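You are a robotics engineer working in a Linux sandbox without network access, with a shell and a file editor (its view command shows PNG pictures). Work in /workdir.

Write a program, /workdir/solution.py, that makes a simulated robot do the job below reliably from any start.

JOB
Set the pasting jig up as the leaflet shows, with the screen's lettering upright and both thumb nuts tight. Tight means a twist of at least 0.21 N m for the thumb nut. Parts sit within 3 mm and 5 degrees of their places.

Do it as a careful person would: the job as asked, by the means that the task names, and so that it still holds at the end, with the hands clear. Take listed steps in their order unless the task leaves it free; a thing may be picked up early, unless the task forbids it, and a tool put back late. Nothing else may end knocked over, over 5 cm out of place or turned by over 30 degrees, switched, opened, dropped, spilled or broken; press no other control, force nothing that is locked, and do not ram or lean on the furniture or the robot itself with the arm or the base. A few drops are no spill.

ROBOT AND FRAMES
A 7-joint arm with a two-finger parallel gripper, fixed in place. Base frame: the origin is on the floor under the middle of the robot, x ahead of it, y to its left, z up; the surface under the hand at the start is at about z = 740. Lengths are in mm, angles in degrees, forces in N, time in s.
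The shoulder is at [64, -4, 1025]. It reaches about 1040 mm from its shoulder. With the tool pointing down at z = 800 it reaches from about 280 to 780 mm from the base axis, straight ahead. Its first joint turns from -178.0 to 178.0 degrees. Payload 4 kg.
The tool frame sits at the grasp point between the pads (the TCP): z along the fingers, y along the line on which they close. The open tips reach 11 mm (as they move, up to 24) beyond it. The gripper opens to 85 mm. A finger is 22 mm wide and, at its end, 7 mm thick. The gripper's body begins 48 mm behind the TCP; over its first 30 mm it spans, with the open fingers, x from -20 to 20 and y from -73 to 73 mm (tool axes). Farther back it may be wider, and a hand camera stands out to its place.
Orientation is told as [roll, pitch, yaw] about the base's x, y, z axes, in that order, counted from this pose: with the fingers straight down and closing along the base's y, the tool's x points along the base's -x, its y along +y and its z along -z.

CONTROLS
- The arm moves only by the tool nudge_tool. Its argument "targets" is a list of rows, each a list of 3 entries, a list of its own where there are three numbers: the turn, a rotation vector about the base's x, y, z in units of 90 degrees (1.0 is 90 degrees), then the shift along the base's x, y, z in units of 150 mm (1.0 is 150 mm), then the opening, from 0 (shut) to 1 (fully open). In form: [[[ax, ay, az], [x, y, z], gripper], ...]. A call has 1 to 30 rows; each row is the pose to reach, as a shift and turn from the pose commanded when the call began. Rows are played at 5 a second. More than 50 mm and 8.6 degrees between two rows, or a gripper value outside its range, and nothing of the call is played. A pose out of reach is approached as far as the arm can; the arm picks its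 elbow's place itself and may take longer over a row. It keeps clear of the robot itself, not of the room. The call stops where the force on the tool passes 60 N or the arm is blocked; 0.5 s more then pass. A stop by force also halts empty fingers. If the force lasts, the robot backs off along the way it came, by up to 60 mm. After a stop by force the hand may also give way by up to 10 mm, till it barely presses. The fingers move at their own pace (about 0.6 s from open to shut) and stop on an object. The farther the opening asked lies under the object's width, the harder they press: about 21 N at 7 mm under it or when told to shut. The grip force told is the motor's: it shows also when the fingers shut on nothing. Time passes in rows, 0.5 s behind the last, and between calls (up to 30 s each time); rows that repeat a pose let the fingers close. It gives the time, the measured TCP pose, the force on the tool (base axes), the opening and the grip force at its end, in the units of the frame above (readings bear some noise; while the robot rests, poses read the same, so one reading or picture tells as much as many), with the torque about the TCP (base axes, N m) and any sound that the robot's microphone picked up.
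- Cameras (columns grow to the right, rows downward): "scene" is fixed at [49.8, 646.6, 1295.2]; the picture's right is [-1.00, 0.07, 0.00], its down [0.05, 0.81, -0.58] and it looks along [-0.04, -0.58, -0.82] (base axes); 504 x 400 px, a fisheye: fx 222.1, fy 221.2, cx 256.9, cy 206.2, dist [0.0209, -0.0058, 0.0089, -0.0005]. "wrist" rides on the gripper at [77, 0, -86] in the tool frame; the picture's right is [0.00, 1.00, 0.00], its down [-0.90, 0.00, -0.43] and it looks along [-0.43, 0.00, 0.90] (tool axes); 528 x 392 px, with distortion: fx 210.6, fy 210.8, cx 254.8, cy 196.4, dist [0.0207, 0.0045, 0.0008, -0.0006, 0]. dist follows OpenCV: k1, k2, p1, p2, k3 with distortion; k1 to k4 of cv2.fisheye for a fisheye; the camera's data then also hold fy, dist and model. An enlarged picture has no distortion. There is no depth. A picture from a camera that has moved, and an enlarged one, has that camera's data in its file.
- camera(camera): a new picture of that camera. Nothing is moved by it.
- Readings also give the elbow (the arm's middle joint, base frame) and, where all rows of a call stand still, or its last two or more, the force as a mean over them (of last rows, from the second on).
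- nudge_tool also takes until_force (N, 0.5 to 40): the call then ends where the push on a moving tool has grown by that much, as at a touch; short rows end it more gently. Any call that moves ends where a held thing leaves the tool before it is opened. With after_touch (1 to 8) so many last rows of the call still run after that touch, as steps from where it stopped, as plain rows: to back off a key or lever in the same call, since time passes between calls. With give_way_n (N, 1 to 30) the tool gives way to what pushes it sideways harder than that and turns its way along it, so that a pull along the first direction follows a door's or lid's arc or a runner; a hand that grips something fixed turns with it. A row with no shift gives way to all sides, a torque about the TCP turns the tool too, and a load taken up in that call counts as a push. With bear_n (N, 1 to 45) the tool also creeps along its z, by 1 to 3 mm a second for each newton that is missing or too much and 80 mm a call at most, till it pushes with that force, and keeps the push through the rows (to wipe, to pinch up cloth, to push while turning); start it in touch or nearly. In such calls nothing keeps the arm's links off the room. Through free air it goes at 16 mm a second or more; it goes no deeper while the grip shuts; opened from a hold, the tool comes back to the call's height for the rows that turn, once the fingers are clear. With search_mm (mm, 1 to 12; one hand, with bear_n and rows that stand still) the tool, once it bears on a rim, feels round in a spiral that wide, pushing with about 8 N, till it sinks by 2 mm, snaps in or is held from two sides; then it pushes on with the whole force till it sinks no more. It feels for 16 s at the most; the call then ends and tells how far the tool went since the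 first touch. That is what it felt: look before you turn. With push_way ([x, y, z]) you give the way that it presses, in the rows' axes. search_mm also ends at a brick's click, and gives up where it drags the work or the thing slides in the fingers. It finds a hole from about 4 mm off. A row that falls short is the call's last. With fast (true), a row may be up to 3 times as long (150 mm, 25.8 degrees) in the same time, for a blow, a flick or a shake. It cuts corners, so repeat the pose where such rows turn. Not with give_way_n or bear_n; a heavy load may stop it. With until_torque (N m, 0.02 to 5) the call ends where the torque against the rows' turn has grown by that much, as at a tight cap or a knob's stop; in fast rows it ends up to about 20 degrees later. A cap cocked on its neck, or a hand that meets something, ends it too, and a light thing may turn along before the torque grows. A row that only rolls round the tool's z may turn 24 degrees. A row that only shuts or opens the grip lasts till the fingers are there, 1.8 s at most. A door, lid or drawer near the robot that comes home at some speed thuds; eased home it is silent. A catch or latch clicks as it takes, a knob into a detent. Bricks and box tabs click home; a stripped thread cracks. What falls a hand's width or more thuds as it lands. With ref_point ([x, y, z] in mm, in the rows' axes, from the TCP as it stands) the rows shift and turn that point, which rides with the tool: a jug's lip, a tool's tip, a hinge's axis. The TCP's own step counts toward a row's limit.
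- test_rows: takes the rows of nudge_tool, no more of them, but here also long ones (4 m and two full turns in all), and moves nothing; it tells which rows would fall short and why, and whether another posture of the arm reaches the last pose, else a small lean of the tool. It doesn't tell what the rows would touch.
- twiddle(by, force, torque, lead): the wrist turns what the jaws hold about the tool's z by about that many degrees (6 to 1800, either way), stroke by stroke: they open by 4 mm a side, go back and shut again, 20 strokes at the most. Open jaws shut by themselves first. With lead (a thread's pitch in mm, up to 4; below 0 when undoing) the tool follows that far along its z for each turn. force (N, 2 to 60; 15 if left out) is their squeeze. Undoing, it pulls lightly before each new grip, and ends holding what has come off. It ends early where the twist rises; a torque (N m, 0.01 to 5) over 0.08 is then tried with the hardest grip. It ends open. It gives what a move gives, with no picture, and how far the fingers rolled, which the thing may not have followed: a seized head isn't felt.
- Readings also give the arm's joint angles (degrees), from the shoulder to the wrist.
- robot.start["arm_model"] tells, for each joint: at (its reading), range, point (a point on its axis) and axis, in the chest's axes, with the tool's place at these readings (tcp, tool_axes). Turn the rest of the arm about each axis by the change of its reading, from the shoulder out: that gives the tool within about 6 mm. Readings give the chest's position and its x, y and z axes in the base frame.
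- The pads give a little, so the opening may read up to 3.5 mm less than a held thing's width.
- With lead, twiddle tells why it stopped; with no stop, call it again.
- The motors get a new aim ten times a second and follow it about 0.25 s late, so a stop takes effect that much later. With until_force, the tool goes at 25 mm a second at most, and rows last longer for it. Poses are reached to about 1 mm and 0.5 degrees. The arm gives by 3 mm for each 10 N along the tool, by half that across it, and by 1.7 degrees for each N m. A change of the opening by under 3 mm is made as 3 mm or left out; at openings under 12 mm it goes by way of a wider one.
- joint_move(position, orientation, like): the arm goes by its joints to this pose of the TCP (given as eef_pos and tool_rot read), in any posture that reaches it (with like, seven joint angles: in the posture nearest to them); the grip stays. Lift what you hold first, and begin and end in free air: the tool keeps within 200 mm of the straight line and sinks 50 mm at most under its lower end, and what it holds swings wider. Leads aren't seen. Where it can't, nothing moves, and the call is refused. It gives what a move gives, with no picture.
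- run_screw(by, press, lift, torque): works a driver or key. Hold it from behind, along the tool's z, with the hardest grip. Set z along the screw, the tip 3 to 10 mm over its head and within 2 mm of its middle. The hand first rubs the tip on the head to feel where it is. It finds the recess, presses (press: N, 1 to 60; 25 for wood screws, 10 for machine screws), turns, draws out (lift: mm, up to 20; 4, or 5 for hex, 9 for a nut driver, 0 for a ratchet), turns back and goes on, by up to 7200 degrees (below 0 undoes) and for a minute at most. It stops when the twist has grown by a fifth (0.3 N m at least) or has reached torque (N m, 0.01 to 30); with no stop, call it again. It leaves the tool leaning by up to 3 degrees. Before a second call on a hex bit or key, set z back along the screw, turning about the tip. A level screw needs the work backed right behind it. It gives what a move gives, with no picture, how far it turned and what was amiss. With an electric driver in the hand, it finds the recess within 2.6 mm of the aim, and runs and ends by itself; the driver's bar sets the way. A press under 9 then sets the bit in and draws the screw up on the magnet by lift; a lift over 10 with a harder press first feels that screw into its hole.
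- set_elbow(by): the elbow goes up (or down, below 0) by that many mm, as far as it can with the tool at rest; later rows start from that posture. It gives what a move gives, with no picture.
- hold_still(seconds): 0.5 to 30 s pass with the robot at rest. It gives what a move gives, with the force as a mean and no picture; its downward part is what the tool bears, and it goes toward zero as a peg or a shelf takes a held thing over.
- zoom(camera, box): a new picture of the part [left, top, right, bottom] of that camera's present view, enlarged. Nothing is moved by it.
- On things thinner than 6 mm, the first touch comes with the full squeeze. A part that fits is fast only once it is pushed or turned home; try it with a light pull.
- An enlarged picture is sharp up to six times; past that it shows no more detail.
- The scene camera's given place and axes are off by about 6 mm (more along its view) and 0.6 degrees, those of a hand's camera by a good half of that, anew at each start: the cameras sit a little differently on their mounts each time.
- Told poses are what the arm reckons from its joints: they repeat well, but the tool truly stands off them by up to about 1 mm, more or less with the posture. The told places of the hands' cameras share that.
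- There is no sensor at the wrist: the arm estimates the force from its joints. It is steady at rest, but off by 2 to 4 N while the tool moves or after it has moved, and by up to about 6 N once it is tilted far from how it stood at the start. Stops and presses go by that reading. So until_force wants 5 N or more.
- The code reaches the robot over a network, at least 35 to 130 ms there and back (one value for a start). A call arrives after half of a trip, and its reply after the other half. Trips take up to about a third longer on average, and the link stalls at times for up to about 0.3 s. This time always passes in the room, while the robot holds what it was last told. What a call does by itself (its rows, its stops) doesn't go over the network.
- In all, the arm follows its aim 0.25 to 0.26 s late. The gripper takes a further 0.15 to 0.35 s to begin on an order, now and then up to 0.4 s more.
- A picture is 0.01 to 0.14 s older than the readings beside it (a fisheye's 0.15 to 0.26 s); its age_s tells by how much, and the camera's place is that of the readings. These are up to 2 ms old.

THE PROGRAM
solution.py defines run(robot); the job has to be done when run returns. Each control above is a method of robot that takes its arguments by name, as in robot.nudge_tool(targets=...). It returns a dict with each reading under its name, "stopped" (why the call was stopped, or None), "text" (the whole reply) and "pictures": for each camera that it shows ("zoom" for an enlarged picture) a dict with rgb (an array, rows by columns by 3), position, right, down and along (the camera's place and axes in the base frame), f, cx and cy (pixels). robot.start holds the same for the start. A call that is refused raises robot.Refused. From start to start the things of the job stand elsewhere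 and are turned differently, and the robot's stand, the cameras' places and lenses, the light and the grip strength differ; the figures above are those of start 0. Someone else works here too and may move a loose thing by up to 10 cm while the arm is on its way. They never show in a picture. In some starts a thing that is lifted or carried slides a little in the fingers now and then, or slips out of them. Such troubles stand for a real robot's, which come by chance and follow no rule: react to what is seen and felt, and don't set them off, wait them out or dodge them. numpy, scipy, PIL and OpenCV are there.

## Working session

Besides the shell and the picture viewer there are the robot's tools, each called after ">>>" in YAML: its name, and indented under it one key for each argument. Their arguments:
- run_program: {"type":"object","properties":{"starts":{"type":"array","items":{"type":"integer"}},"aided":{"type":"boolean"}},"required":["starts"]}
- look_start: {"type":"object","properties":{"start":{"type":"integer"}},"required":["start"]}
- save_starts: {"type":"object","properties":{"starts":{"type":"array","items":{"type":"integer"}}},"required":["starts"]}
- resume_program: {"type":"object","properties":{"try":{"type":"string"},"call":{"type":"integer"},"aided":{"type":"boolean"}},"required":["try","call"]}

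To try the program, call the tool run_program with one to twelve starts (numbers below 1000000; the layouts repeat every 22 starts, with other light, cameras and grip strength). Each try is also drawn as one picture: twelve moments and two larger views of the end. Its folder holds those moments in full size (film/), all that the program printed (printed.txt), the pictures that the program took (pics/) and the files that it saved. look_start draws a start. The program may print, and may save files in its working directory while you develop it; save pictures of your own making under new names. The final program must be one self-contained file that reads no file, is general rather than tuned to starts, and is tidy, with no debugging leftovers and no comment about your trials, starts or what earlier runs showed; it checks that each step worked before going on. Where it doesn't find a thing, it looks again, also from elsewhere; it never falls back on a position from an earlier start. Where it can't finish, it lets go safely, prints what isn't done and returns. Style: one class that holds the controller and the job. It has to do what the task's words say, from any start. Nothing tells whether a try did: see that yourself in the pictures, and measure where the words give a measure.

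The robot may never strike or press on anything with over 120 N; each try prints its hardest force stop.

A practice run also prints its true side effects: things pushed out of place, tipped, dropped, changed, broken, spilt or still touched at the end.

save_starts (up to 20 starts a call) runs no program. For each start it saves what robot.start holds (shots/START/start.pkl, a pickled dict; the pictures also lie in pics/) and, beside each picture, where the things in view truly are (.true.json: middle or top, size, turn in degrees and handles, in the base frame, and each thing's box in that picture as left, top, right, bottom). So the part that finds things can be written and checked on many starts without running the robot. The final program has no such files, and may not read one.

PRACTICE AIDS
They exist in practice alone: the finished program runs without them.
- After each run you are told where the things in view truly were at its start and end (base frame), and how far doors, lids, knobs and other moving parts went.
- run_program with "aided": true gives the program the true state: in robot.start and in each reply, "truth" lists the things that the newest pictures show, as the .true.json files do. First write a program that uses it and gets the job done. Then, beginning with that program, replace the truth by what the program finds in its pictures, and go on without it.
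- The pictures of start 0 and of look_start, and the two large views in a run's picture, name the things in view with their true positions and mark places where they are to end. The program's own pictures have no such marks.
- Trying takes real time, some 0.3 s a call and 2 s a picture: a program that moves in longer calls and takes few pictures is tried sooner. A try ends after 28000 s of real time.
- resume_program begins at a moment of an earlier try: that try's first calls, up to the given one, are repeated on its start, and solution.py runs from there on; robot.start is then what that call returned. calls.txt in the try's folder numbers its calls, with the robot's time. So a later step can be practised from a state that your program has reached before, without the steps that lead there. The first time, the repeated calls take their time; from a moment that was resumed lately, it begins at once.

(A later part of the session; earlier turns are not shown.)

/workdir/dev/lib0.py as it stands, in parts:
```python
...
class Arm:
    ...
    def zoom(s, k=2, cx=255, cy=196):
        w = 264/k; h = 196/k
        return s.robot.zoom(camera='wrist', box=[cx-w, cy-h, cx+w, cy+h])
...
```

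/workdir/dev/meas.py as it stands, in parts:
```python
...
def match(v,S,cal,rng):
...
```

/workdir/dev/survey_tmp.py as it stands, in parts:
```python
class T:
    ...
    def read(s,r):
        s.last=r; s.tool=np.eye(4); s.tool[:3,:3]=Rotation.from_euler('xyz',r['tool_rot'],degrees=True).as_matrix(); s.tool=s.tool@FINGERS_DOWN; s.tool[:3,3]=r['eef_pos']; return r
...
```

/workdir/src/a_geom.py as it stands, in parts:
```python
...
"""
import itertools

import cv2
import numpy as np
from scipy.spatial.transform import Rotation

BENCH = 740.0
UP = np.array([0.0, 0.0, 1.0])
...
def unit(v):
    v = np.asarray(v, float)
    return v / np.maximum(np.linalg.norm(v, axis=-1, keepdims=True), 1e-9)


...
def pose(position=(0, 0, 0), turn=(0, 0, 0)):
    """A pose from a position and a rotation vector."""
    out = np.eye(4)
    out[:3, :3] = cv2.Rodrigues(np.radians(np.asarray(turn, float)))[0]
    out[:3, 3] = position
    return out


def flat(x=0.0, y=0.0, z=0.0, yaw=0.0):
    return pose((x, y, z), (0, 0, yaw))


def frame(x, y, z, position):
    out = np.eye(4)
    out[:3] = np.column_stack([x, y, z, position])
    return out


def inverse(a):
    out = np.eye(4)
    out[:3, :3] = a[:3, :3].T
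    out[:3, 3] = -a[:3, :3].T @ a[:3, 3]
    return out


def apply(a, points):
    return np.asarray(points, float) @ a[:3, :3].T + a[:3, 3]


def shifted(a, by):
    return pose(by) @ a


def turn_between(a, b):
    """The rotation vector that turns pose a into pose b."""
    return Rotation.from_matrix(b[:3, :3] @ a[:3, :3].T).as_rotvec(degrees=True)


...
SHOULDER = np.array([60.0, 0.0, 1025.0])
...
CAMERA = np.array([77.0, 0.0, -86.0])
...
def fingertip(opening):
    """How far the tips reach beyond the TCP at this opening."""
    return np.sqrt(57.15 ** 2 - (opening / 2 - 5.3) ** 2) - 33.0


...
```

View /workdir/view/t.png

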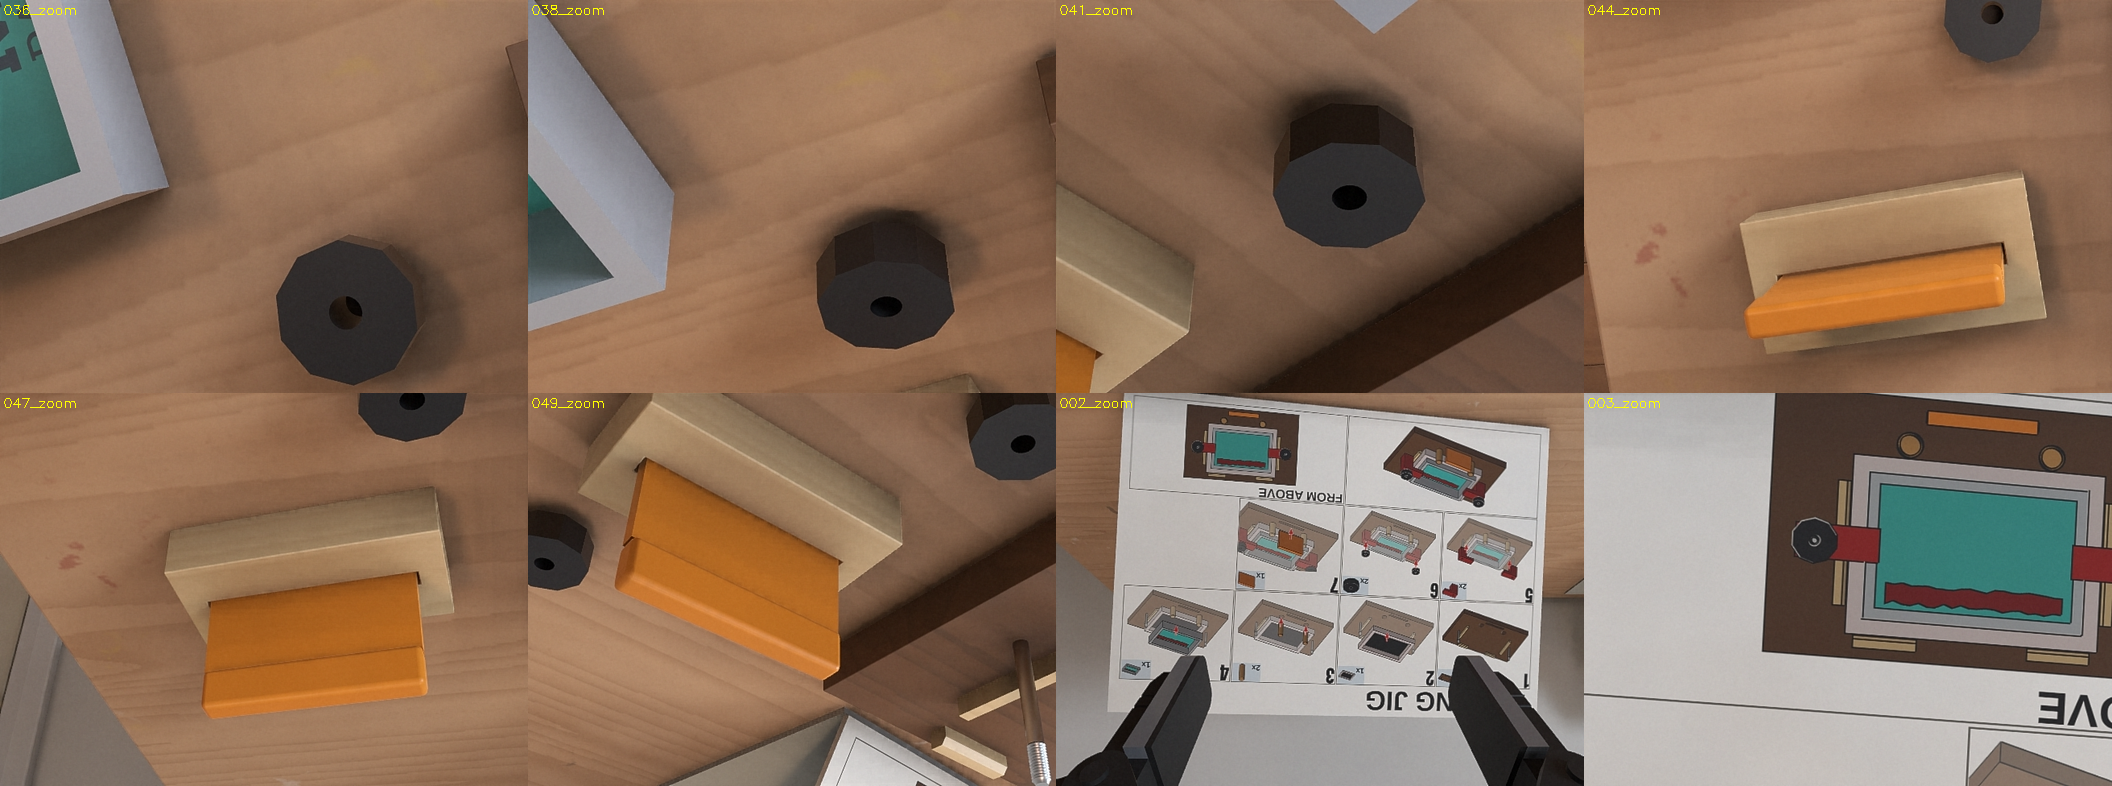

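```bash
cd /workdir && cat > src/b_shapes.py <<'EOF'


# ---------------------------------------------------------------------------- solid models

def box(x, y, z):
    return np.array(list(itertools.product(x, y, z)), float)


def ring(radius, z, x=0.0, y=0.0, sides=32):
    turn = np.linspace(0, 2 * np.pi, sides, endpoint=False)
    return np.column_stack([x + radius * np.cos(turn), y + radius * np.sin(turn), np.full(sides, z)])


def outline(x, y, z):
    return np.array([[-x, y[0], z], [x, y[0], z], [x, y[1], z], [-x, y[1], z]], float)


def both_sides(corners, colour):
    return [(corners, colour), (corners * [-1, 1, 1], colour)]


def tray(outer, wall, height, floor, colour, floor_colour):
    (x, y), top = np.divide(outer, 2), (0, height)
    return [*both_sides(box((x - wall, x), (-y, y), top), colour),
            (box((-x, x), (y - wall, y), top), colour), (box((-x, x), (-y, wall - y), top), colour),
            (box((wall - x, x - wall), (wall - y, y - wall), (0, floor)), floor_colour)]


def bulk(solids):
    """Convex solids, each given by its corners, as planes for tests of distance and sight."""
    planes = [np.unique(ConvexHull(corners).equations.round(5), axis=0) for corners in solids]
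    corners = np.vstack(solids)
    centre = (corners.min(axis=0) + corners.max(axis=0)) / 2
    return Record(planes=np.vstack(planes), firsts=np.cumsum([0] + [len(p) for p in planes[:-1]]),
                  corners=corners, centre=centre, radius=np.linalg.norm(corners - centre, axis=1).max())


def distance_to(shape, points):
    """Distance of points from a shape, negative inside and a little short round its corners."""
    over = points @ shape.planes[:, :3].T + shape.planes[:, 3]
    return np.maximum.reduceat(over, shape.firsts, axis=1).min(axis=1)


def spaced(a, b, step):
    count = max(1, round(np.linalg.norm(b - a) / step))
    return a + (b - a) * (np.arange(count)[:, None] + 0.5) / count


def model(solids, openings=(), step=3.0):
    """A shape with samples of its edges (place, way, two normals) and of its coloured skin.

    Solids are pairs of corners and colour; openings are the outlines of holes.
    """
    shape = bulk([corners for corners, _ in solids])
    edges, skin, colours = [], [], []
    scatter = np.random.default_rng(0)
    for corners, colour in solids:
        hull = ConvexHull(corners)
        for i, facet in enumerate(hull.simplices):
            normal, (a, b, c) = hull.equations[i, :3], corners[facet]
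            area = np.linalg.norm(np.cross(b - a, c - a)) / 2
            points = scatter.dirichlet([1, 1, 1], int(area / step ** 2 + scatter.random())) @ [a, b, c]
            points = points[distance_to(shape, points + 0.2 * normal) > 0]
            skin.extend(points)
            colours.extend([colour] * len(points))
            for j in hull.neighbors[i]:
                other = hull.equations[j, :3]
                if j > i and normal @ other < 0.999 and colour != "paste":
                    a, b = corners[np.intersect1d(facet, hull.simplices[j])]
                    edges.extend([*p, *unit(b - a), *normal, *other] for p in spaced(a, b, step))
    edges = np.array(edges)
    point, way, first, second = np.split(edges, 4, axis=1)
    across = unit(second - first), unit(second + first)
    filled = sum(distance_to(shape, point + 0.1 * side * axis) < 0 for axis in across for side in (-1, 1))
    holes = [[*p, *unit(b - a), *UP, *-UP] for loop in openings
             for a, b in zip(loop, np.roll(loop, 1, axis=0)) for p in spaced(a, b, step)]
    shape.edges = np.vstack([edges[filled % 2 == 1], *holes])
    shape.skin, shape.colours = np.array(skin), np.array(colours)
    return shape


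@functools.lru_cache(maxsize=None)
def fingers(opening):
    """The fingers and palm in tool axes, as far as they hide things from the wrist camera."""
    tip, half = fingertip(opening), opening / 2
    pad = np.vstack([box((-11.5, 11.5), (half, half + 8), [tip + 0.5]),
                     box((-12, 12), (half, half + 17), [tip - 22]),
                     box((-12, 12), (half, half + 22), [tip - 40])])
    link = np.vstack([box((-21, 21), (half + 2, half + 30), [tip - 38]),
                      box((-22, 22), (0, 76), [-55, -80])])
    return bulk([pad, link, pad * [1, -1, 1], link * [1, -1, 1], box((-39, 39), (-45, 45), (-62, -140))])


STUD, HOLE, SLOT_Y, NEST_Y, PLATE = (101.65, 12.0), (45.1, -54.3), -73.15, 12.0, 20.0

SHAPES = {
    "jig": model(
        [(box((-130, 130), (-85, 85), (0, PLATE)), "brown"),
         *both_sides(np.vstack([box((80.7, 88.9), (-28, 52), (PLATE, 25.5)),
                                box((83.2, 88.9), (-28, 52), [28])]), "pale"),
         *both_sides(np.vstack([box((35, 75.2), (70.2, 78.4), (PLATE, 25.5)),
                                box((35, 75.2), (72.7, 78.4), [28])]), "pale"),
         *both_sides(np.vstack([ring(2.8, PLATE, *STUD, 12), ring(3.0, 73, *STUD, 12),
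                                ring(2.0, 74, *STUD, 12)]), "steel")],
        [ring(8.3, PLATE, *HOLE, 24), ring(8.3, PLATE, -HOLE[0], HOLE[1], 24),
         outline(35.8, (SLOT_Y - 3.3, SLOT_Y + 3.3), PLATE)], step=5.0),
    "chalkboard": model(tray((160, 115), 10, 20, 4, "white", "black"), step=5.0),
    "screen": model([*tray((138.6, 93.6), 7, 28, 2, "grey", "teal"),
                     (box((-55, 55), (23, 34), (1, 2.5)), "paste")], step=5.0),
    "peg": model([(np.vstack([ring(6.5, 0), ring(8, 1.5), ring(8, 48.5), ring(6.5, 50)]), "tan")], step=2.0),
    "clamp": model([(box((-12, 12), (-11, 11), (0, 42)), "red"), (box((-12, 40.7), (-11, 11), (32, 42)), "red")],
                   [ring(3.5, 42, sides=16), ring(3.5, 0, sides=16)], step=2.0),
    "nut": model([(np.vstack([ring(14.6, 0, sides=10), ring(14.6, 16, sides=10)]), "black")],
                 [ring(3.3, 16, sides=16), ring(3.3, 0, sides=16)], step=1.5),
    "squeegee": model([(box((-35, 35), (-2.5, 2.5), (0, 45)), "orange"),
                       (box((-35, 35), (-4.5, 4.5), (44, 56)), "orange")], step=2.5),
    "holder": model([(box((-45, 45), (-22, 22), (0, 19)), "pale")], step=4.0),
    "leaflet": model([(np.vstack([box((-210, 210), (-96.5, 96.5), [0]), box((-210, 210), [92], [265])]), "white")],
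                     step=14.0),
}
EOF
cat > src/c_vision.py <<'EOF'


# ---------------------------------------------------------------------------- pictures

def tones(rgb):
    """Colours as redness, yellowness and brightness, all logarithmic."""
    red, green, blue = np.moveaxis(np.log(np.asarray(rgb, np.float32) + 6), -1, 0)
    return np.stack([red - green, green - blue, (red + green + blue) / 3], axis=-1)


def make_view(picture, mount, hand):
    """A picture made ready for fitting; mount corrects the camera's told pose."""
    rgb = picture["rgb"].astype(np.float32)
    eye = frame(picture["right"], picture["down"], picture["along"], picture["position"]) @ mount
    return Record(rgb=cv2.GaussianBlur(rgb, (0, 0), 0.8), eye=eye, hand=hand, f=picture["f"],
                  centre=np.array([picture["cx"], picture["cy"]]), size=np.array(rgb.shape[1::-1]))


def project(view, points, eye=None):
    eye = view.eye if eye is None else eye
    local = (points - eye[:3, 3]) @ eye[:3, :3]
    return local[..., :2] / np.maximum(local[..., 2:], 1.0) * view.f + view.centre


def on_level(view, pixels, z):
    rays = np.insert((np.asarray(pixels, float) - view.centre) / view.f, 2, 1.0, axis=-1) @ view.eye[:3, :3].T
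    return view.eye[:3, 3] + rays * (z - view.eye[2, 3]) / np.minimum(rays[..., 2:], -0.05)


def sample(image, pixels):
    grid = np.atleast_3d(pixels.astype(np.float32)) if pixels.ndim > 2 else pixels.astype(np.float32)[None]
    values = cv2.remap(image, grid, None, cv2.INTER_LINEAR, borderMode=cv2.BORDER_REPLICATE)
    return values.reshape(pixels.shape[:-1] + image.shape[2:])


def hidden(points, eye, shape, place, slack):
    """Which points the shape hides from the eye; slack shrinks the shape."""
    near = apply(inverse(place), points) @ shape.planes[:, :3].T + shape.planes[:, 3] + slack
    far = apply(inverse(place), eye) @ shape.planes[:, :3].T + shape.planes[:, 3] + slack
    fall = near - far
    crossing = near / np.where(np.abs(fall) < 1e-9, 1e-9, fall)
    enter = np.maximum.reduceat(np.where(fall > -1e-9, crossing, 0.0), shape.firsts, axis=1)
    leave = np.minimum.reduceat(np.where(fall > -1e-9, 1.0, crossing), shape.firsts, axis=1)
    return (np.maximum(enter, 0.0) < leave).any(axis=1)


def in_sight(view, points, shape, place, others):
    """Which points of a shape lie in the picture and are hidden by nothing."""
    pixels, eye = project(view, points), view.eye[:3, 3]
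    seen = ((pixels > 3) & (pixels < view.size - 4)).all(axis=1)
    for thing, where, slack in [(shape, place, 0.03), (*view.hand, -0.6), *((s, p, 0.3) for s, p in others)]:
        if seen.any():
            seen[seen] = ~hidden(points[seen], eye, thing, where, slack)
    return seen
EOF
python - <<'EOF'
s=open('/workdir/src/a_geom.py').read()
s=s.replace("import itertools\n","import functools\nimport itertools\nfrom types import SimpleNamespace as Record\n").replace("from scipy.spatial.transform","from scipy.spatial import ConvexHull\nfrom scipy.spatial.transform")
open('/workdir/src/a_geom.py','w').write(s)
EOF
cat > dev/data.py <<'EOF'
import json,glob,os,sys,cv2,numpy as np,pickle,time
np.set_printoptions(precision=2,suppress=True,linewidth=160)
for _f in sorted(glob.glob('/workdir/src/[a-d]_*.py')): exec(compile(open(_f).read(),_f,'exec'))
NAMES={'pasting jig':'jig','small chalkboard':'chalkboard','framed screen':'screen','stop peg':'peg','toe clamp':'clamp','thumb nut':'nut','orange squeegee':'squeegee','squeegee holder':'holder','leaflet':'leaflet'}
_c=np.array([-0.4314,0,0.9021]); _c/=np.linalg.norm(_c)
CAMF=frame([0,1,0],np.cross(_c,[0,1,0]),_c,CAMERA)
def load_pic(f):
    j=json.load(open(f[:-4]+'.json')); j['rgb']=cv2.imread(f)[...,::-1].copy(); return j
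def load_view(f,mount=np.eye(4),opening=85):
    p=load_pic(f); e=frame(p['right'],p['down'],p['along'],p['position'])
    u,_,vt=np.linalg.svd(e[:3,:3]); e[:3,:3]=u@vt
    v=make_view(p,mount,(fingers(opening),e@inverse(CAMF))); v.name=f; v.raw=p['rgb']; return v
def truth_pose(t):
    k=NAMES[t['name']]; T=flat(*t['centre'],t['yaw'])@pose(-SHAPES[k].centre)
    if k=='nut': T=T@flat(yaw=18)
    T[2,3]=BENCH+(5 if k=='squeegee' else 0)
    return k,T
def load_truth(d):
    out=[]
    for t in json.load(open(d+'/truth.json'))['truth']:
        if t['name'] in NAMES:
            k,T=truth_pose(t)
            if not any(k==a and np.linalg.norm(T[:3,3]-b[:3,3])<5 for a,b in out): out.append((k,T))
    if not any(k=='holder' for k,_ in out):
        T=[T for k,T in out if k=='squeegee'][0]; out.append(('holder',shifted(T,[0,0,-5])))
    return out
DIRS=sorted(glob.glob('/workdir/runs/01[678]_start1*'))
def pics(d): return sorted(glob.glob(d+'/pics/*zoom.png'))
def overlay(v,things,scale=1,hand=False,im=None):
    im=np.ascontiguousarray(v.raw[...,::-1]) if im is None else im
    if im.mean()<60: im=cv2.convertScaleAbs(im,alpha=2.5)
    im=cv2.resize(im,None,fx=scale,fy=scale,interpolation=cv2.INTER_CUBIC)
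    for i,(k,T) in enumerate(things):
        s=SHAPES[k]; P=apply(T,s.edges[:,:3]); ray=(v.eye[:3,3]-P)@T[:3,:3]
        a,b=(ray*s.edges[:,6:9]).sum(1),(ray*s.edges[:,9:]).sum(1)
        ok=((a*b<0)|((s.edges[:,6:9]*s.edges[:,9:]).sum(1)<0.75))&in_sight(v,P,s,T,[(SHAPES[a],b) for j,(a,b) in enumerate(things) if j!=i and a not in('holder','jig')])
        for u in project(v,P[ok]): cv2.circle(im,tuple((((u+.5)*scale-.5)*16).round().astype(int).tolist()),10,(0,255,0),-1,cv2.LINE_AA,4)
    if hand:
        s,T=v.hand; g=np.stack(np.meshgrid(np.arange(0,528,2),np.arange(0,393,2)),-1).reshape(-1,2)
        m=hidden(on_level(v,g,BENCH),v.eye[:3,3],s,T,-.6).reshape(197,264).astype(np.uint8)
        for c in cv2.findContours(m,cv2.RETR_LIST,cv2.CHAIN_APPROX_NONE)[0]: cv2.polylines(im,[c*2*scale],True,(255,255,0),1)
    return im
def sheet(ims,cols,out='/workdir/view/t.png'):
    ims=list(ims)
    while len(ims)%cols: ims.append(ims[0]*0)
    cv2.imwrite(out,np.vstack([np.hstack(ims[i:i+cols]) for i in range(0,len(ims),cols)]))
EOF
cat > dev/t1.py <<'EOF'
exec(open('/workdir/dev/data.py').read())
for k,s in SHAPES.items(): print(k,len(s.edges),len(s.skin),len(s.planes))
d=DIRS[1]; tr=load_truth(d); f=pics(d)
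ims=[overlay(load_view(f[i]),tr,hand=True) for i in (0,2,3,8,9,11)]
print(sorted(glob.glob('runs/008_start21/pics/*zoom.png')))
for g,o in zip(sorted(glob.glob('runs/008_start21/pics/*.png'))[2:8],[22]*9): ims.append(overlay(load_view(g,opening=o),[],hand=True)[:392])
sheet([i[:392] for i in ims],4)
EOF
time python dev/t1.py
```

```text
jig 1094 4461 86
chalkboard 472 2311 30
screen 420 2057 36
peg 960 704 98
clamp 320 2003 12
nut 262 1196 12
squeegee 276 1574 12
holder 152 815 6
leaflet 202 1938 5
['runs/008_start21/pics/008_zoom.png', 'runs/008_start21/pics/010_zoom.png', 'runs/008_start21/pics/012_zoom.png', 'runs/008_start21/pics/021_zoom.png', 'runs/008_start21/pics/031_zoom.png', 'runs/008_start21/pics/034_zoom.png', 'runs/008_start21/pics/037_zoom.png', 'runs/008_start21/pics/042_zoom.png', 'runs/008_start21/pics/044_zoom.png', 'runs/008_start21/pics/051_zoom.png', 'runs/008_start21/pics/054_zoom.png']
real	0m1.736s
user	0m1.725s
sys	0m0.364s
```

View /workdir/view/t.png

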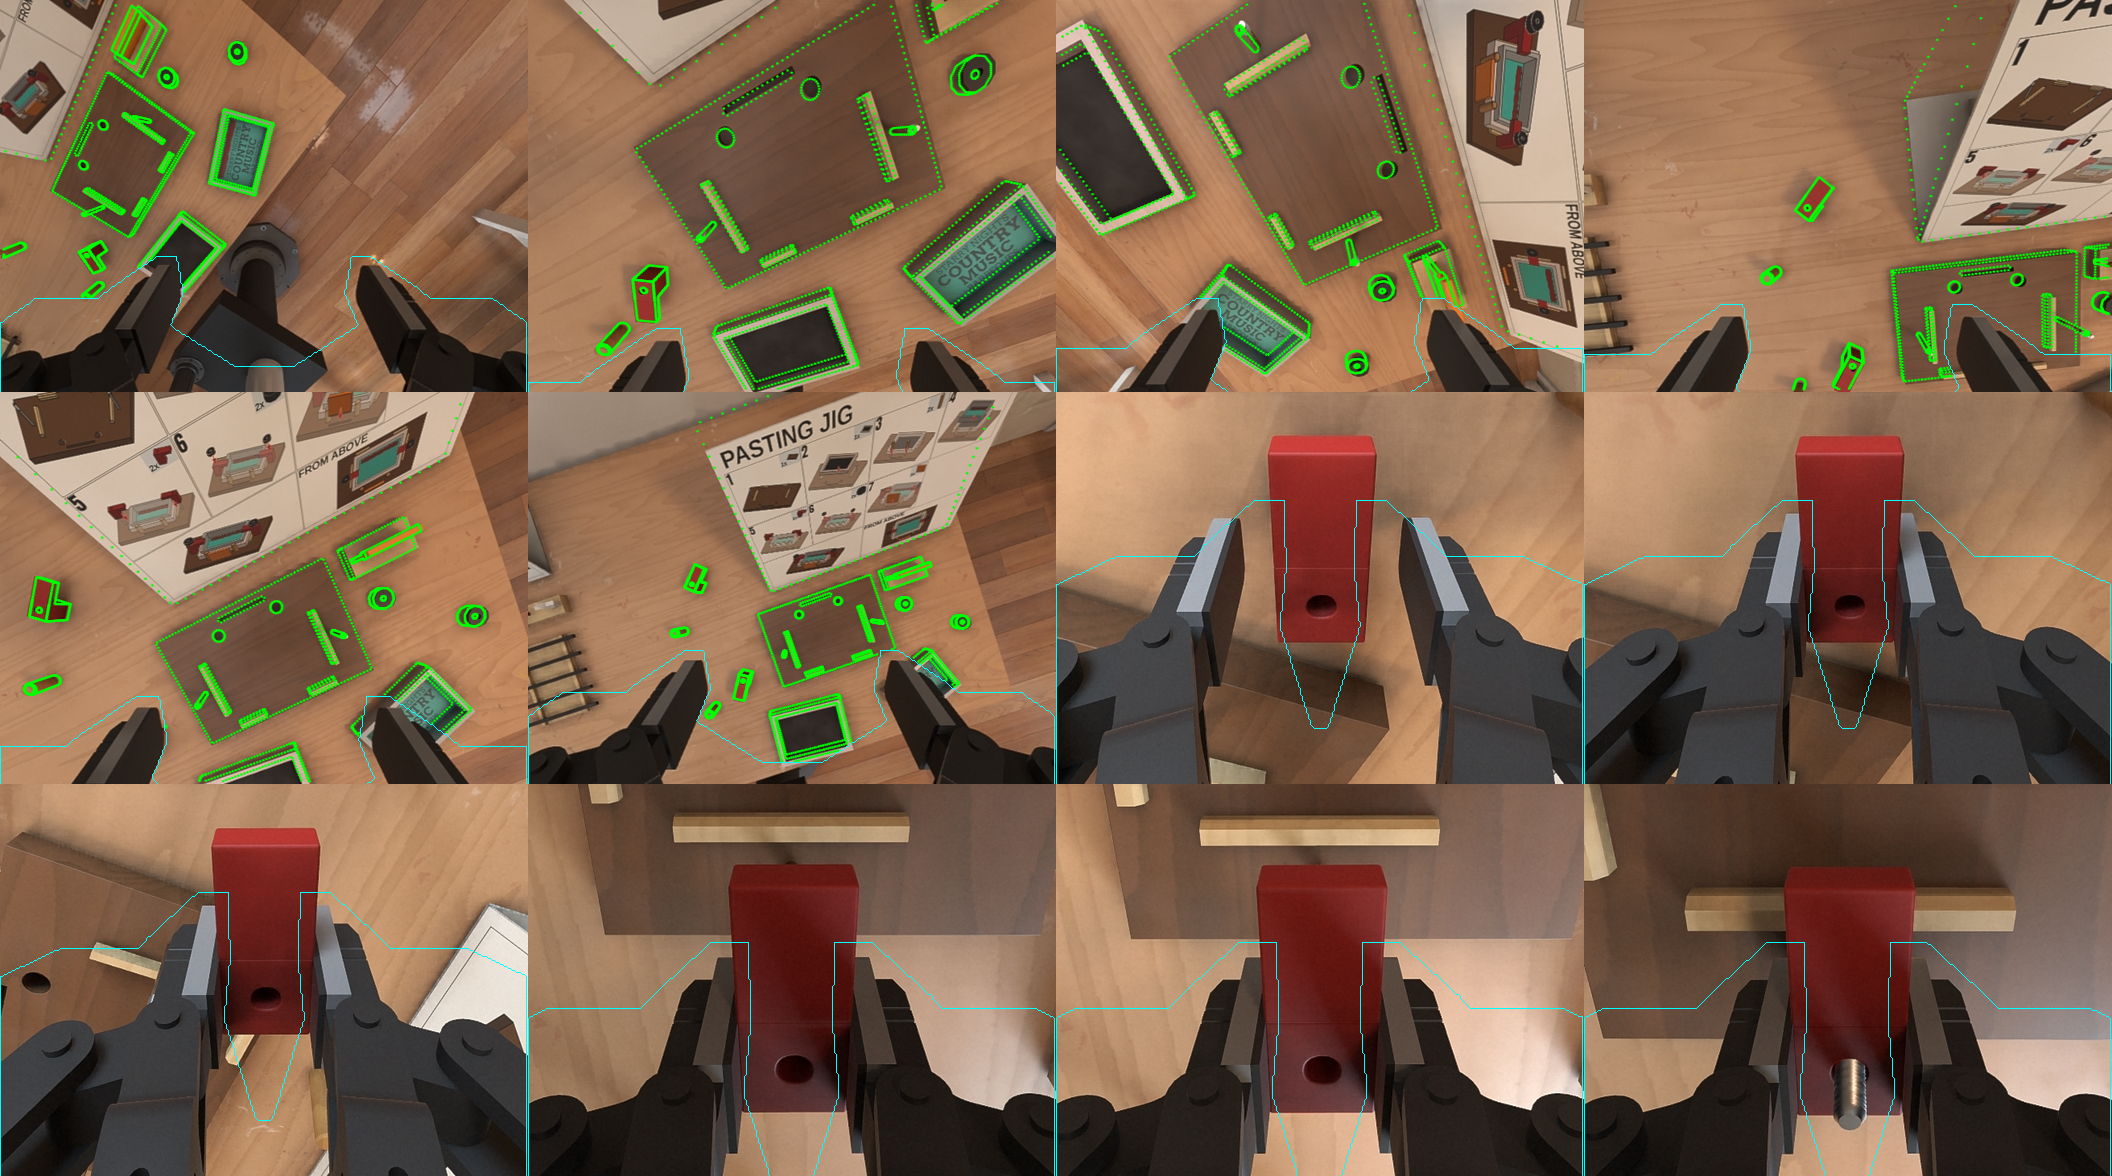

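```bash
cd /workdir && cat > dev/t2.py <<'EOF'
exec(open('/workdir/dev/data.py').read())
import collections
S=collections.defaultdict(list); B=[]; E=[]
def est(v):
    t=tones(v.rgb[::4,::4]).reshape(-1,3)
    w=t[(t[:,0]>.1)&(t[:,0]<.5)&(t[:,1]>.08)&(t[:,1]<.55)]
    w=w[w[:,2]>np.median(w[:,2])]
    return np.median(w,0)
for d in DIRS:
    tr=load_truth(d); J=[T for k,T in tr if k=='jig'][0]; row=[]
    for f in pics(d):
        v=load_view(f); tn=tones(v.rgb)
        F=J if J[:3,1]@(J[:3,3]-SHOULDER)>0 else J@flat(yaw=180)
        g=apply(F,np.array([[x,y,0.] for x in range(-400,280,12) for y in range(-240,200,12)]))
        ok=in_sight(v,g,SHAPES['jig'],J,[(SHAPES[k],T) for k,T in tr])
        if ok.sum()<100: continue
        b=np.median(sample(tn,project(v,g[ok])),0); row.append(b); E.append(est(v)-b)
        for k,T in tr:
            s=SHAPES[k]; P=apply(T,s.skin); ok=in_sight(v,P,s,T,[(SHAPES[a],U) for a,U in tr if U is not T and a!='holder'])
            for c in set(s.colours):
                m=ok&(s.colours==c)
                if m.sum()>max(15,.1*(s.colours==c).sum()): S[k,c].append(np.median(sample(tn,project(v,P[m])),0)-b)
    row=np.array(row); print(d[-3:],row.mean(0),row.std(0))
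print('est err',np.percentile(E,[1,10,50,90,99],axis=0))
for k,v in sorted(S.items()): print(k,len(v),*[np.percentile(np.array(v)[:,i],[3,50,97]) for i in range(3)])
EOF
time python dev/t2.py
```

```text
100 [0.26 0.25 5.13] [0.01 0.01 0.04]
101 [0.32 0.3  4.81] [0.02 0.02 0.05]
102 [0.25 0.2  4.98] [0.01 0.02 0.05]
103 [0.25 0.26 5.15] [0.02 0.02 0.07]
104 [0.25 0.24 5.02] [0.01 0.02 0.08]
105 [0.29 0.28 4.9 ] [0.01 0.02 0.07]
106 [0.26 0.26 4.81] [0.01 0.01 0.04]
107 [0.24 0.24 4.98] [0.01 0.01 0.04]
108 [0.29 0.26 4.14] [0.01 0.02 0.06]
109 [0.25 0.23 5.01] [0.01 0.02 0.05]
110 [0.26 0.34 4.94] [0.01 0.02 0.07]
111 [0.27 0.25 4.84] [0.01 0.01 0.06]
112 [0.23 0.2  5.19] [0.02 0.03 0.04]
113 [0.23 0.29 4.93] [0.02 0.02 0.08]
114 [0.28 0.28 4.84] [0.01 0.02 0.06]
115 [0.35 0.37 4.93] [0.01 0.02 0.03]
116 [0.28 0.32 4.99] [0.01 0.02 0.06]
117 [0.26 0.24 4.95] [0.01 0.02 0.06]
118 [0.26 0.27 4.95] [0.02 0.03 0.04]
119 [0.27 0.26 5.05] [0.01 0.02 0.03]
120 [0.26 0.24 5.15] [0.01 0.02 0.05]
121 [0.24 0.2  4.99] [0.01 0.02 0.06]
est err [[-0.04 -0.06 -0.19]
 [-0.02 -0.03 -0.07]
 [-0.01 -0.    0.01]
 [ 0.02  0.01  0.07]
 [ 0.03  0.03  0.11]]
('chalkboard', np.str_('black')) 200 [-0.22 -0.18 -0.15] [-0.27 -0.22 -0.19] [-1.11 -0.96 -0.83]
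('chalkboard', np.str_('white')) 216 [-0.17 -0.12 -0.01] [-0.24 -0.18 -0.1 ] [-0.46 -0.15  0.27]
('clamp', np.str_('red')) 312 [0.21 0.65 0.87] [-0.16 -0.07 -0.  ] [-1.1  -0.57 -0.35]
('holder', np.str_('pale')) 151 [-0.06 -0.01  0.03] [0.01 0.06 0.1 ] [-0.46 -0.23 -0.03]
('jig', np.str_('brown')) 260 [-0.01  0.04  0.09] [-0.09 -0.03  0.04] [-0.57 -0.46 -0.34]
('jig', np.str_('pale')) 259 [-0.1  -0.05  0.02] [-0.05  0.01  0.06] [-0.54 -0.13  0.09]
('jig', np.str_('steel')) 255 [-0.07  0.    0.07] [-0.13 -0.05  0.05] [-0.94 -0.57 -0.31]
('leaflet', np.str_('white')) 90 [-0.23 -0.19 -0.15] [-0.23 -0.18 -0.13] [-0.03  0.26  0.39]
('nut', np.str_('black')) 339 [-0.13 -0.01  0.03] [-0.18 -0.06  0.02] [-1.1  -0.73 -0.41]
('peg', np.str_('tan')) 341 [0.   0.08 0.17] [0.01 0.14 0.25] [-0.69 -0.4  -0.08]
('screen', np.str_('grey')) 206 [-0.31 -0.19 -0.08] [-0.26 -0.2  -0.12] [-0.57 -0.25  0.11]
('screen', np.str_('paste')) 146 [-0.37  0.14  0.41] [-0.27 -0.17 -0.08] [-0.86 -0.57 -0.22]
('screen', np.str_('teal')) 190 [-0.79 -0.67 -0.58] [-0.24 -0.18 -0.14] [-0.38 -0.25 -0.13]
('squeegee', np.str_('orange')) 130 [0.01 0.2  0.32] [0.08 0.36 0.67] [-0.71 -0.43 -0.14]
real	0m14.202s
user	0m27.262s
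sys	0m0.533s
```

```bash
cd /workdir && cat > src/c_vision.py <<'EOF'


# ---------------------------------------------------------------------------- pictures

# Redness, yellowness and brightness against the bench top: middle and spread.
COLOURS = {
    "brown": ((0.04, -0.03, -0.48), (0.10, 0.12, 0.25)),
    "pale": ((-0.07, 0.04, 0.05), (0.09, 0.10, 0.30)),
    "white": ((-0.18, -0.20, 0.15), (0.10, 0.10, 0.50)),
    "grey": ((-0.25, -0.24, -0.10), (0.16, 0.12, 0.55)),
    "black": ((-0.17, -0.19, -1.15), (0.18, 0.18, 0.45)),
    "teal": ((-0.68, -0.18, -0.28), (0.25, 0.15, 0.45)),
    "paste": ((0.35, -0.13, -0.65), (0.30, 0.18, 0.45)),
    "red": ((0.72, -0.08, -0.65), (0.28, 0.18, 0.60)),
    "tan": ((0.06, 0.22, -0.35), (0.13, 0.11, 0.50)),
    "orange": ((0.26, 0.65, -0.35), (0.18, 0.35, 0.50)),
}
FAINT = 0.018


def tones(rgb):
    """Colours as redness, yellowness and brightness, all logarithmic."""
    red, green, blue = np.moveaxis(np.log(rgb + np.float32(0.04)), -1, 0)
    return np.stack([red - green, green - blue, (red + green + blue) / 3], axis=-1)


def wood_colour(rgb):
    """The colour of the light wood that fills much of a picture of the bench."""
    pixels = rgb[::4, ::4].reshape(-1, 3).astype(np.float32)
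    tone = tones(pixels / 150)
    wood = (np.abs(tone[:, :2] - 0.32) < 0.23).all(axis=1)
    if wood.sum() < 100:
        return np.median(pixels, axis=0) + 1
    return np.median(pixels[wood & (tone[:, 2] >= np.median(tone[wood, 2]))], axis=0)


def make_view(picture, mount, wood, hand):
    """A picture made ready for fitting; mount corrects the camera's told pose."""
    rgb = cv2.GaussianBlur((picture["rgb"] / wood).astype(np.float32), (0, 0), 0.8)
    contrast = rgb @ np.float32([[0.33, 1.2, 0.0], [0.33, -1.2, 1.5], [0.33, 0.0, -1.5]])
    eye = frame(picture["right"], picture["down"], picture["along"], picture["position"]) @ mount
    return Record(contrast=contrast, tones=tones(cv2.GaussianBlur(rgb, (0, 0), 0.8)) - tones(np.ones(3)),
                  eye=eye, hand=hand, f=picture["f"], centre=np.array([picture["cx"], picture["cy"]]),
                  size=np.array(rgb.shape[1::-1]), likeness={}, gaps=None)


def likeness(view, colour):
    if colour not in view.likeness:
        middle, spread = COLOURS[colour]
        misfit = (((view.tones - middle) / spread) ** 2).sum(axis=2)
        view.likeness[colour] = (1 / (1 + (misfit / 1.6) ** 3)).astype(np.float32)
    return view.likeness[colour]


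def edge_gaps(view):
    """For eight directions, the distance of each pixel from the nearest edge that faces that way."""
    if view.gaps is None:
        dx, dy = (cv2.Sobel(view.contrast, cv2.CV_32F, *order) * 125 for order in ((1, 0), (0, 1)))
        edges = cv2.Canny(dx.astype(np.int16), dy.astype(np.int16), 1000 * FAINT, 1600 * FAINT, L2gradient=True)
        facing = np.angle(((dx + 1j * dy) ** 2).sum(axis=2))
        view.gaps = np.stack([
            cv2.distanceTransform(np.uint8((edges == 0) | (np.cos(facing - way) < 0.75)), cv2.DIST_L2, 3)
            for way in np.arange(8) * np.pi / 4])
    return view.gaps


def project(view, points, eye=None):
    eye = view.eye if eye is None else eye
    local = (points - eye[:3, 3]) @ eye[:3, :3]
    return local[..., :2] / np.maximum(local[..., 2:], 1.0) * view.f + view.centre


def pixel_size(view, point):
    return float((point - view.eye[:3, 3]) @ view.eye[:3, 2]) / view.f


def pick(image, pixels, *layer):
    """The nearest pixels' values."""
    columns, rows = np.moveaxis(np.clip(pixels + 0.5, 0, np.array(image.shape[:-3:-1]) - 1).astype(int), -1, 0)
    return image[(*layer, rows, columns)]


def hidden(points, eye, shape, place, slack):
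    """Which points the shape hides from the eye; slack shrinks the shape."""
    near = apply(inverse(place), points) @ shape.planes[:, :3].T + shape.planes[:, 3] + slack
    far = apply(inverse(place), eye) @ shape.planes[:, :3].T + shape.planes[:, 3] + slack
    fall = near - far
    crossing = near / np.where(np.abs(fall) < 1e-9, 1e-9, fall)
    enter = np.maximum.reduceat(np.where(fall > -1e-9, crossing, 0.0), shape.firsts, axis=1)
    leave = np.minimum.reduceat(np.where(fall > -1e-9, 1.0, crossing), shape.firsts, axis=1)
    return (np.maximum(enter, 0.0) < leave).any(axis=1)


def in_sight(view, points, others):
    """Which points lie in the picture, hidden neither by the hand nor by the other things."""
    pixels, eye = project(view, points), view.eye[:3, 3]
    seen = ((pixels > 3) & (pixels < view.size - 4)).all(axis=1)
    for shape, place, slack in [(*view.hand, 0.0), *((SHAPES[t.kind], t.pose, 0.3) for t in others)]:
        if seen.any():
            seen[seen] = ~hidden(points[seen], eye, shape, place, slack)
    return seen


def shown_edges(view, shape, place, others):
    """The outlines and sharp creases in view, and their share of those that face the camera."""
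    eye = view.eye[:3, 3]
    point, _, first, second = np.split(shape.edges, 4, axis=1)
    ray = apply(inverse(place), eye) - point
    rim = (ray * first).sum(axis=1) * (ray * second).sum(axis=1) < 0
    edges = shape.edges[rim | ((first * second).sum(axis=1) < 0.5)]
    edges = edges[~hidden(apply(place, edges[:, :3]), eye, shape, place, 0.03)]
    seen = in_sight(view, apply(place, edges[:, :3]), others)
    return edges[seen], seen.mean()


def shown_skin(view, shape, place, others, most=40):
    """Points of the skin in view, by colour."""
    skin = {}
    for colour, points in shape.skin.items():
        points = points[:4 * most]
        points = points[~hidden(apply(place, points), view.eye[:3, 3], shape, place, 0.03)]
        points = points[in_sight(view, apply(place, points), others)]
        if len(points) > 3 and colour in COLOURS:
            skin[colour] = points[:most]
    return skin


def lay_edges(view, edges, place):
    """Where edges fall in the picture, and the direction across them there."""
    pixels = project(view, apply(place, edges[:, :3]))
    along = unit(project(view, apply(place, edges[:, :3] + 0.1 * edges[:, 3:6])) - pixels)
    return pixels, along[:, ::-1] * [-1, 1]


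def match_edges(view, edges, place, window):
    """For each edge point the nearest clear edge in the picture: pixel, direction across, weight."""
    pixels, across = lay_edges(view, edges, place)
    offsets = np.arange(-window - 1.0, window + 1.01, 0.5)
    line = pixels[:, None] + across[:, None] * offsets[:, None]
    profile = sum(cv2.remap(view.contrast, np.float32(line + aside * across[:, None, ::-1] * [1, -1]), None,
                            cv2.INTER_LINEAR, borderMode=cv2.BORDER_REPLICATE) for aside in (-1.5, 0, 1.5)) / 3
    slope = np.linalg.norm(profile[:, 2:] - profile[:, :-2], axis=2)
    before, peak, after, offsets = slope[:, :-2], slope[:, 1:-1], slope[:, 2:], offsets[2:-2]
    clarity = np.where((peak >= before) & (peak >= after) & (peak > 0.6 * FAINT), peak / (peak + 2 * FAINT), 0)
    best = np.arange(len(edges)), np.argmax(clarity * np.exp(-(offsets / window) ** 2), axis=1)
    nudge = 0.25 * (before - after)[best] / np.minimum((before - 2 * peak + after)[best], -1e-6)
    return pixels + across * (offsets[best[1]] + np.clip(nudge, -0.5, 0.5))[:, None], across, clarity[best]


def refine(views, kind, place, spread, others=(), window=5.0, axes=np.eye(4), mount_spread=(0,) * 6):
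    """Fits a shape's edges to pictures, starting from a nearby pose.

    spread holds how far the pose may be off, in shifts and turns along the axes; mount_spread the
    same for the camera on the hand. Returns the pose and the camera's correction.
    """
    shape = SHAPES[kind]
    pivot = frame(*axes[:3, :3].T, apply(place, shape.centre))
    spread = np.array([*spread, *mount_spread], float)
    steps = np.diag(spread)[spread > 0]

    def poses(x):
        change = x @ steps
        return pivot @ pose(change[:3], change[3:6]) @ inverse(pivot) @ place, pose(change[6:9], change[9:])

    def misses(x):
        where, mount = poses(x)
        return np.concatenate([((project(view, apply(where, edges[:, :3]), view.eye @ mount) - pixels) * across)
                               .sum(axis=1) for view, edges, pixels, across, _ in matches])

    x = np.zeros(len(steps))
    for reach in np.geomspace(max(window, 2.5), 2.0, 3 + int(window > 6) + int(window > 12)):
        where, mount = poses(x)
        matches = []
        for view in views:
            moved = Record(**{**vars(view), "eye": view.eye @ mount})
            edges, _ = shown_edges(moved, shape, where, others)
            if len(edges):
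                matches.append((view, edges, *match_edges(moved, edges, where, reach)))
        if not matches:
            break
        clarity = np.concatenate([match[-1] for match in matches])
        for _ in range(3):
            miss = misses(x)
            slopes = np.column_stack([(misses(x + 1e-3 * e) - miss) / 1e-3 for e in np.eye(len(x))])
            weight = clarity / (1 + (3 * miss / reach) ** 2) * 400 * len(matches) / len(miss) / reach
            x -= np.linalg.solve(slopes.T * weight @ slopes + np.eye(len(x)), slopes.T * weight @ miss + x)
    return poses(x)


def judge(view, kind, place, others=()):
    """How well a picture bears out a thing at a pose: by edges and by colour, and how much of it shows."""
    shape = SHAPES[kind]
    edges, share = shown_edges(view, shape, place, others)
    skin = shown_skin(view, shape, place, others)
    if len(edges) < 10 or not skin:
        return Record(kind=kind, pose=place, edges=0.0, colour=0.0, merit=0.0, share=0.0)
    slack = max(1.3, 0.4 / pixel_size(view, apply(place, shape.centre)))
    pixels, _, clarity = match_edges(view, edges, place, slack + 1)
    near = np.linalg.norm(pixels - lay_edges(view, edges, place)[0], axis=1) < slack
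    support = float(np.mean(near * np.minimum(clarity / 0.45, 1)))
    colour = float(np.mean([pick(likeness(view, c), project(view, apply(place, p))).mean() for c, p in skin.items()]))
    return Record(kind=kind, pose=place, edges=support, colour=colour, merit=np.sqrt(support * colour), share=share)


def sweep(view, kind, places, shifts, slack, others):
    """Tries each pose at each shift; returns the best shifted poses, with their scores, best first."""
    shape, gaps, results = SHAPES[kind], edge_gaps(view), []
    for place in places:
        edges, _ = shown_edges(Record(**{**vars(view), "size": view.size}), shape, place, others)
        skin = shown_skin(view, shape, place, others, most=20)
        if len(edges) < 10 or not skin:
            continue
        edges = edges[::1 + len(edges) // 90]
        across = lay_edges(view, edges, place)[1]
        way = np.round(np.arctan2(across[:, 1], across[:, 0]) * 8 / np.pi).astype(int) % 8
        gap = pick(gaps, project(view, apply(place, edges[:, :3]) + shifts[:, None]), way)
        colour = np.mean([pick(likeness(view, c), project(view, apply(place, p) + shifts[:, None])).mean(axis=1)
                          for c, p in skin.items()], axis=0)
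        score = np.exp(-(gap / slack) ** 2).mean(axis=1) * (colour + 0.15)
        results.append((score.max(), shifted(place, shifts[score.argmax()])))
    return sorted(results, key=lambda result: -result[0])


def grid(span, step, axes=np.eye(3)[:2]):
    line = np.arange(-int(span / step), int(span / step) + 1) * step
    return np.stack(np.meshgrid(line, line), axis=-1) @ axes
EOF
python - <<'EOF'
s=open('/workdir/src/b_shapes.py').read()
s=s.replace('''    edges, skin, colours = [], [], []
''','''    edges, skin = [], {}
''').replace('''            points = points[distance_to(shape, points + 0.2 * normal) > 0]
            skin.extend(points)
            colours.extend([colour] * len(points))
''','''            skin.setdefault(colour, []).extend(points[distance_to(shape, points + 0.2 * normal) > 0])
''').replace('''    shape.skin, shape.colours = np.array(skin), np.array(colours)
''','''    shape.skin = {colour: scatter.permutation(points) for colour, points in skin.items()}
''')
open('/workdir/src/b_shapes.py','w').write(s)
s=open('/workdir/dev/data.py').read()
s=s.replace("def load_view(f,mount=np.eye(4),opening=85):","def load_view(f,mount=np.eye(4),opening=85,wood=None):").replace("v=make_view(p,mount,(fingers","v=make_view(p,mount,wood_colour(p['rgb']) if wood is None else wood,(fingers")
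a=s.index("        s=SHAPES[k]; P=apply"); b=s.index("        for u in project")
s=s[:a]+"        P=apply(T,shown_edges(v,SHAPES[k],T,[Record(kind=a,pose=b) for j,(a,b) in enumerate(things) if j!=i and a!='holder'])[0][:,:3]); ok=slice(None)\n"+s[b:]
s+='''
def on_level(view, pixels, z):
    rays = np.insert((np.asarray(pixels, float) - view.centre) / view.f, 2, 1.0, axis=-1) @ view.eye[:3, :3].T
    return view.eye[:3, 3] + rays * (z - view.eye[2, 3]) / np.minimum(rays[..., 2:], -0.05)
def err(A,B):
    D=inverse(B)@A; return np.r_[(A-B)[:3,3],turn_between(B,A)]
'''
open('/workdir/dev/data.py','w').write(s)
EOF
cat > dev/t3.py <<'EOF'
exec(open('/workdir/dev/data.py').read())
out={}
for d in DIRS:
    tr=load_truth(d); J=[T for k,T in tr if k=='jig'][0]; f=pics(d); t0=time.time()
    wood=wood_colour(load_pic(f[9])['rgb'])
    vs=[load_view(g,wood=wood) for g in f[2:5]]
    # each view alone, then together
    own=[refine([v],'jig',J,(8,8,8,.5,.5,2),window=12)[0] for v in vs]
    P,M=refine(vs,'jig',J,(8,8,.3,0,0,2),window=12,mount_spread=(4,4,6,.4,.4,.4))
    vs=[load_view(g,M,wood=wood) for g in f[2:5]]
    own2=[refine([v],'jig',P,(3,3,3,.3,.3,1),window=4)[0] for v in vs]
    q=[judge(v,'jig',T) for v,T in zip(vs,own2)]
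    print(d[-3:],err(P,J)[[0,1,2,5]],err(M,np.eye(4)),np.array([err(T,P)[:3] for T in own2]).std(0),np.array([[a.edges,a.colour] for a in q]).ravel(),round(time.time()-t0,1))
    out[d]=(M,wood)
pickle.dump(out,open('dev/cal.pkl','wb'))
EOF
time python dev/t3.py
```

```text
100 [ 0.9  -0.04 -0.01 -0.1 ] [-2.63 -1.24 -5.17 -0.09  0.14  0.03] [0.07 0.1  0.18] [0.97 0.77 0.98 0.76 0.97 0.71] 0.3
101 [ 0.14  1.17  0.01 -0.25] [-2.45  0.21  6.04  0.39  0.1   0.05] [0.1  0.08 0.17] [0.96 0.66 0.93 0.71 0.98 0.44] 0.2
102 [ 0.16  1.42  0.01 -0.13] [ 0.28 -1.4   5.   -0.21  0.03  0.02] [0.08 0.09 0.09] [0.99 0.73 0.98 0.73 0.97 0.76] 0.2
103 [-0.22  1.69  0.01 -0.46] [ 2.02 -0.33  0.13 -0.22  0.01 -0.01] [0.15 0.19 0.18] [0.97 0.75 0.95 0.72 0.95 0.76] 0.2
104 [-0.    0.17  0.    0.31] [ 2.11 -0.08  1.63 -0.01 -0.28 -0.13] [0.01 0.01 0.35] [0.97 0.72 0.97 0.69 0.99 0.58] 0.2
105 [ 0.91  2.1  -0.17 -0.2 ] [ 1.25  1.15  2.47 -0.19  0.35  0.08] [0.15 0.25 0.37] [0.98 0.79 0.97 0.68 0.98 0.76] 0.2
106 [ 0.36 -1.13  0.    0.25] [ 1.11 -1.04 -0.38  0.08 -0.32 -0.14] [0.15 0.15 0.29] [0.98 0.77 0.98 0.78 0.99 0.78] 0.2
107 [0.3  2.3  0.   0.15] [ 3.96 -0.67 -0.41  0.06 -0.4  -0.17] [0.1  0.09 0.48] [0.98 0.8  0.97 0.76 0.98 0.78] 0.2
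108 [-1.11  0.05 -0.   -0.23] [ 2.43  0.76 -0.57  0.48 -0.21 -0.04] [0.15 0.31 0.27] [0.96 0.7  0.97 0.7  0.98 0.69] 0.2
109 [ 0.84  0.29 -0.01 -0.32] [-0.77  0.11 -3.35  0.2   0.24  0.08] [0.06 0.07 0.17] [0.98 0.74 0.98 0.68 0.95 0.64] 0.2
110 [-0.27 -0.52  0.    0.14] [-1.51 -2.95 -4.42  0.01 -0.22 -0.22] [0.11 0.15 0.02] [0.97 0.73 0.97 0.66 0.97 0.73] 0.2
111 [ 1.3  -0.64 -0.    0.07] [ 0.46 -0.42  0.43  0.06  0.11 -0.01] [0.06 0.09 0.19] [0.98 0.79 0.97 0.7  0.98 0.68] 0.2
112 [-0.89  1.1  -0.   -0.08] [ 1.01 -1.21 -2.3  -0.27  0.2   0.09] [0.04 0.03 0.08] [0.97 0.81 0.95 0.72 0.95 0.8 ] 0.2
113 [-0.47  0.49 -0.    0.75] [-0.1  -3.91 -5.65  0.24  0.14  0.06] [0.09 0.06 0.04] [0.99 0.66 0.97 0.63 0.97 0.69] 0.2
114 [-1.37  1.24 -0.01  0.01] [-1.61  1.77 -0.51 -0.78  0.09 -0.04] [0.21 0.27 0.41] [0.97 0.8  0.97 0.75 0.99 0.65] 0.2
115 [ 0.53 -0.95  0.01 -0.11] [ 1.21 -0.86 -1.86 -0.12 -0.02 -0.1 ] [0.06 0.03 0.09] [0.96 0.76 0.94 0.75 0.97 0.73] 0.2
116 [-0.73 -0.94  0.01  0.09] [ 2.57 -0.89  5.07 -0.27 -0.21 -0.03] [0.07 0.07 0.12] [0.97 0.83 0.96 0.86 0.98 0.84] 0.2
117 [-0.91  1.26  0.   -0.27] [3.85 1.17 3.46 0.07 0.2  0.07] [0.01 0.02 0.01] [0.97 0.8  0.97 0.79 0.97 0.81] 0.2
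118 [-0.22 -0.76  0.03  0.05] [ 1.46  1.32  2.16 -0.1   0.13  0.11] [0.07 0.02 0.14] [0.98 0.75 0.97 0.76 0.96 0.73] 0.2
119 [ 0.46 -1.47  0.01  0.35] [ 0.81 -0.81  2.56 -0.2   0.19  0.12] [0.05 0.04 0.05] [0.97 0.77 0.95 0.71 0.98 0.74] 0.2
120 [ 1.18 -1.34 -0.   -0.21] [ 2.64 -0.42 -2.77 -0.15 -0.28 -0.15] [0.09 0.05 0.1 ] [0.98 0.83 0.96 0.81 0.99 0.81] 0.2
121 [-0.91  1.31 -0.02 -0.05] [-0.18 -0.61 -8.05 -0.16  0.1  -0.04] [0.13 0.13 0.05] [0.98 0.76 0.98 0.71 0.99 0.71] 0.2
real	0m5.509s
user	0m5.434s
sys	0m0.178s
```

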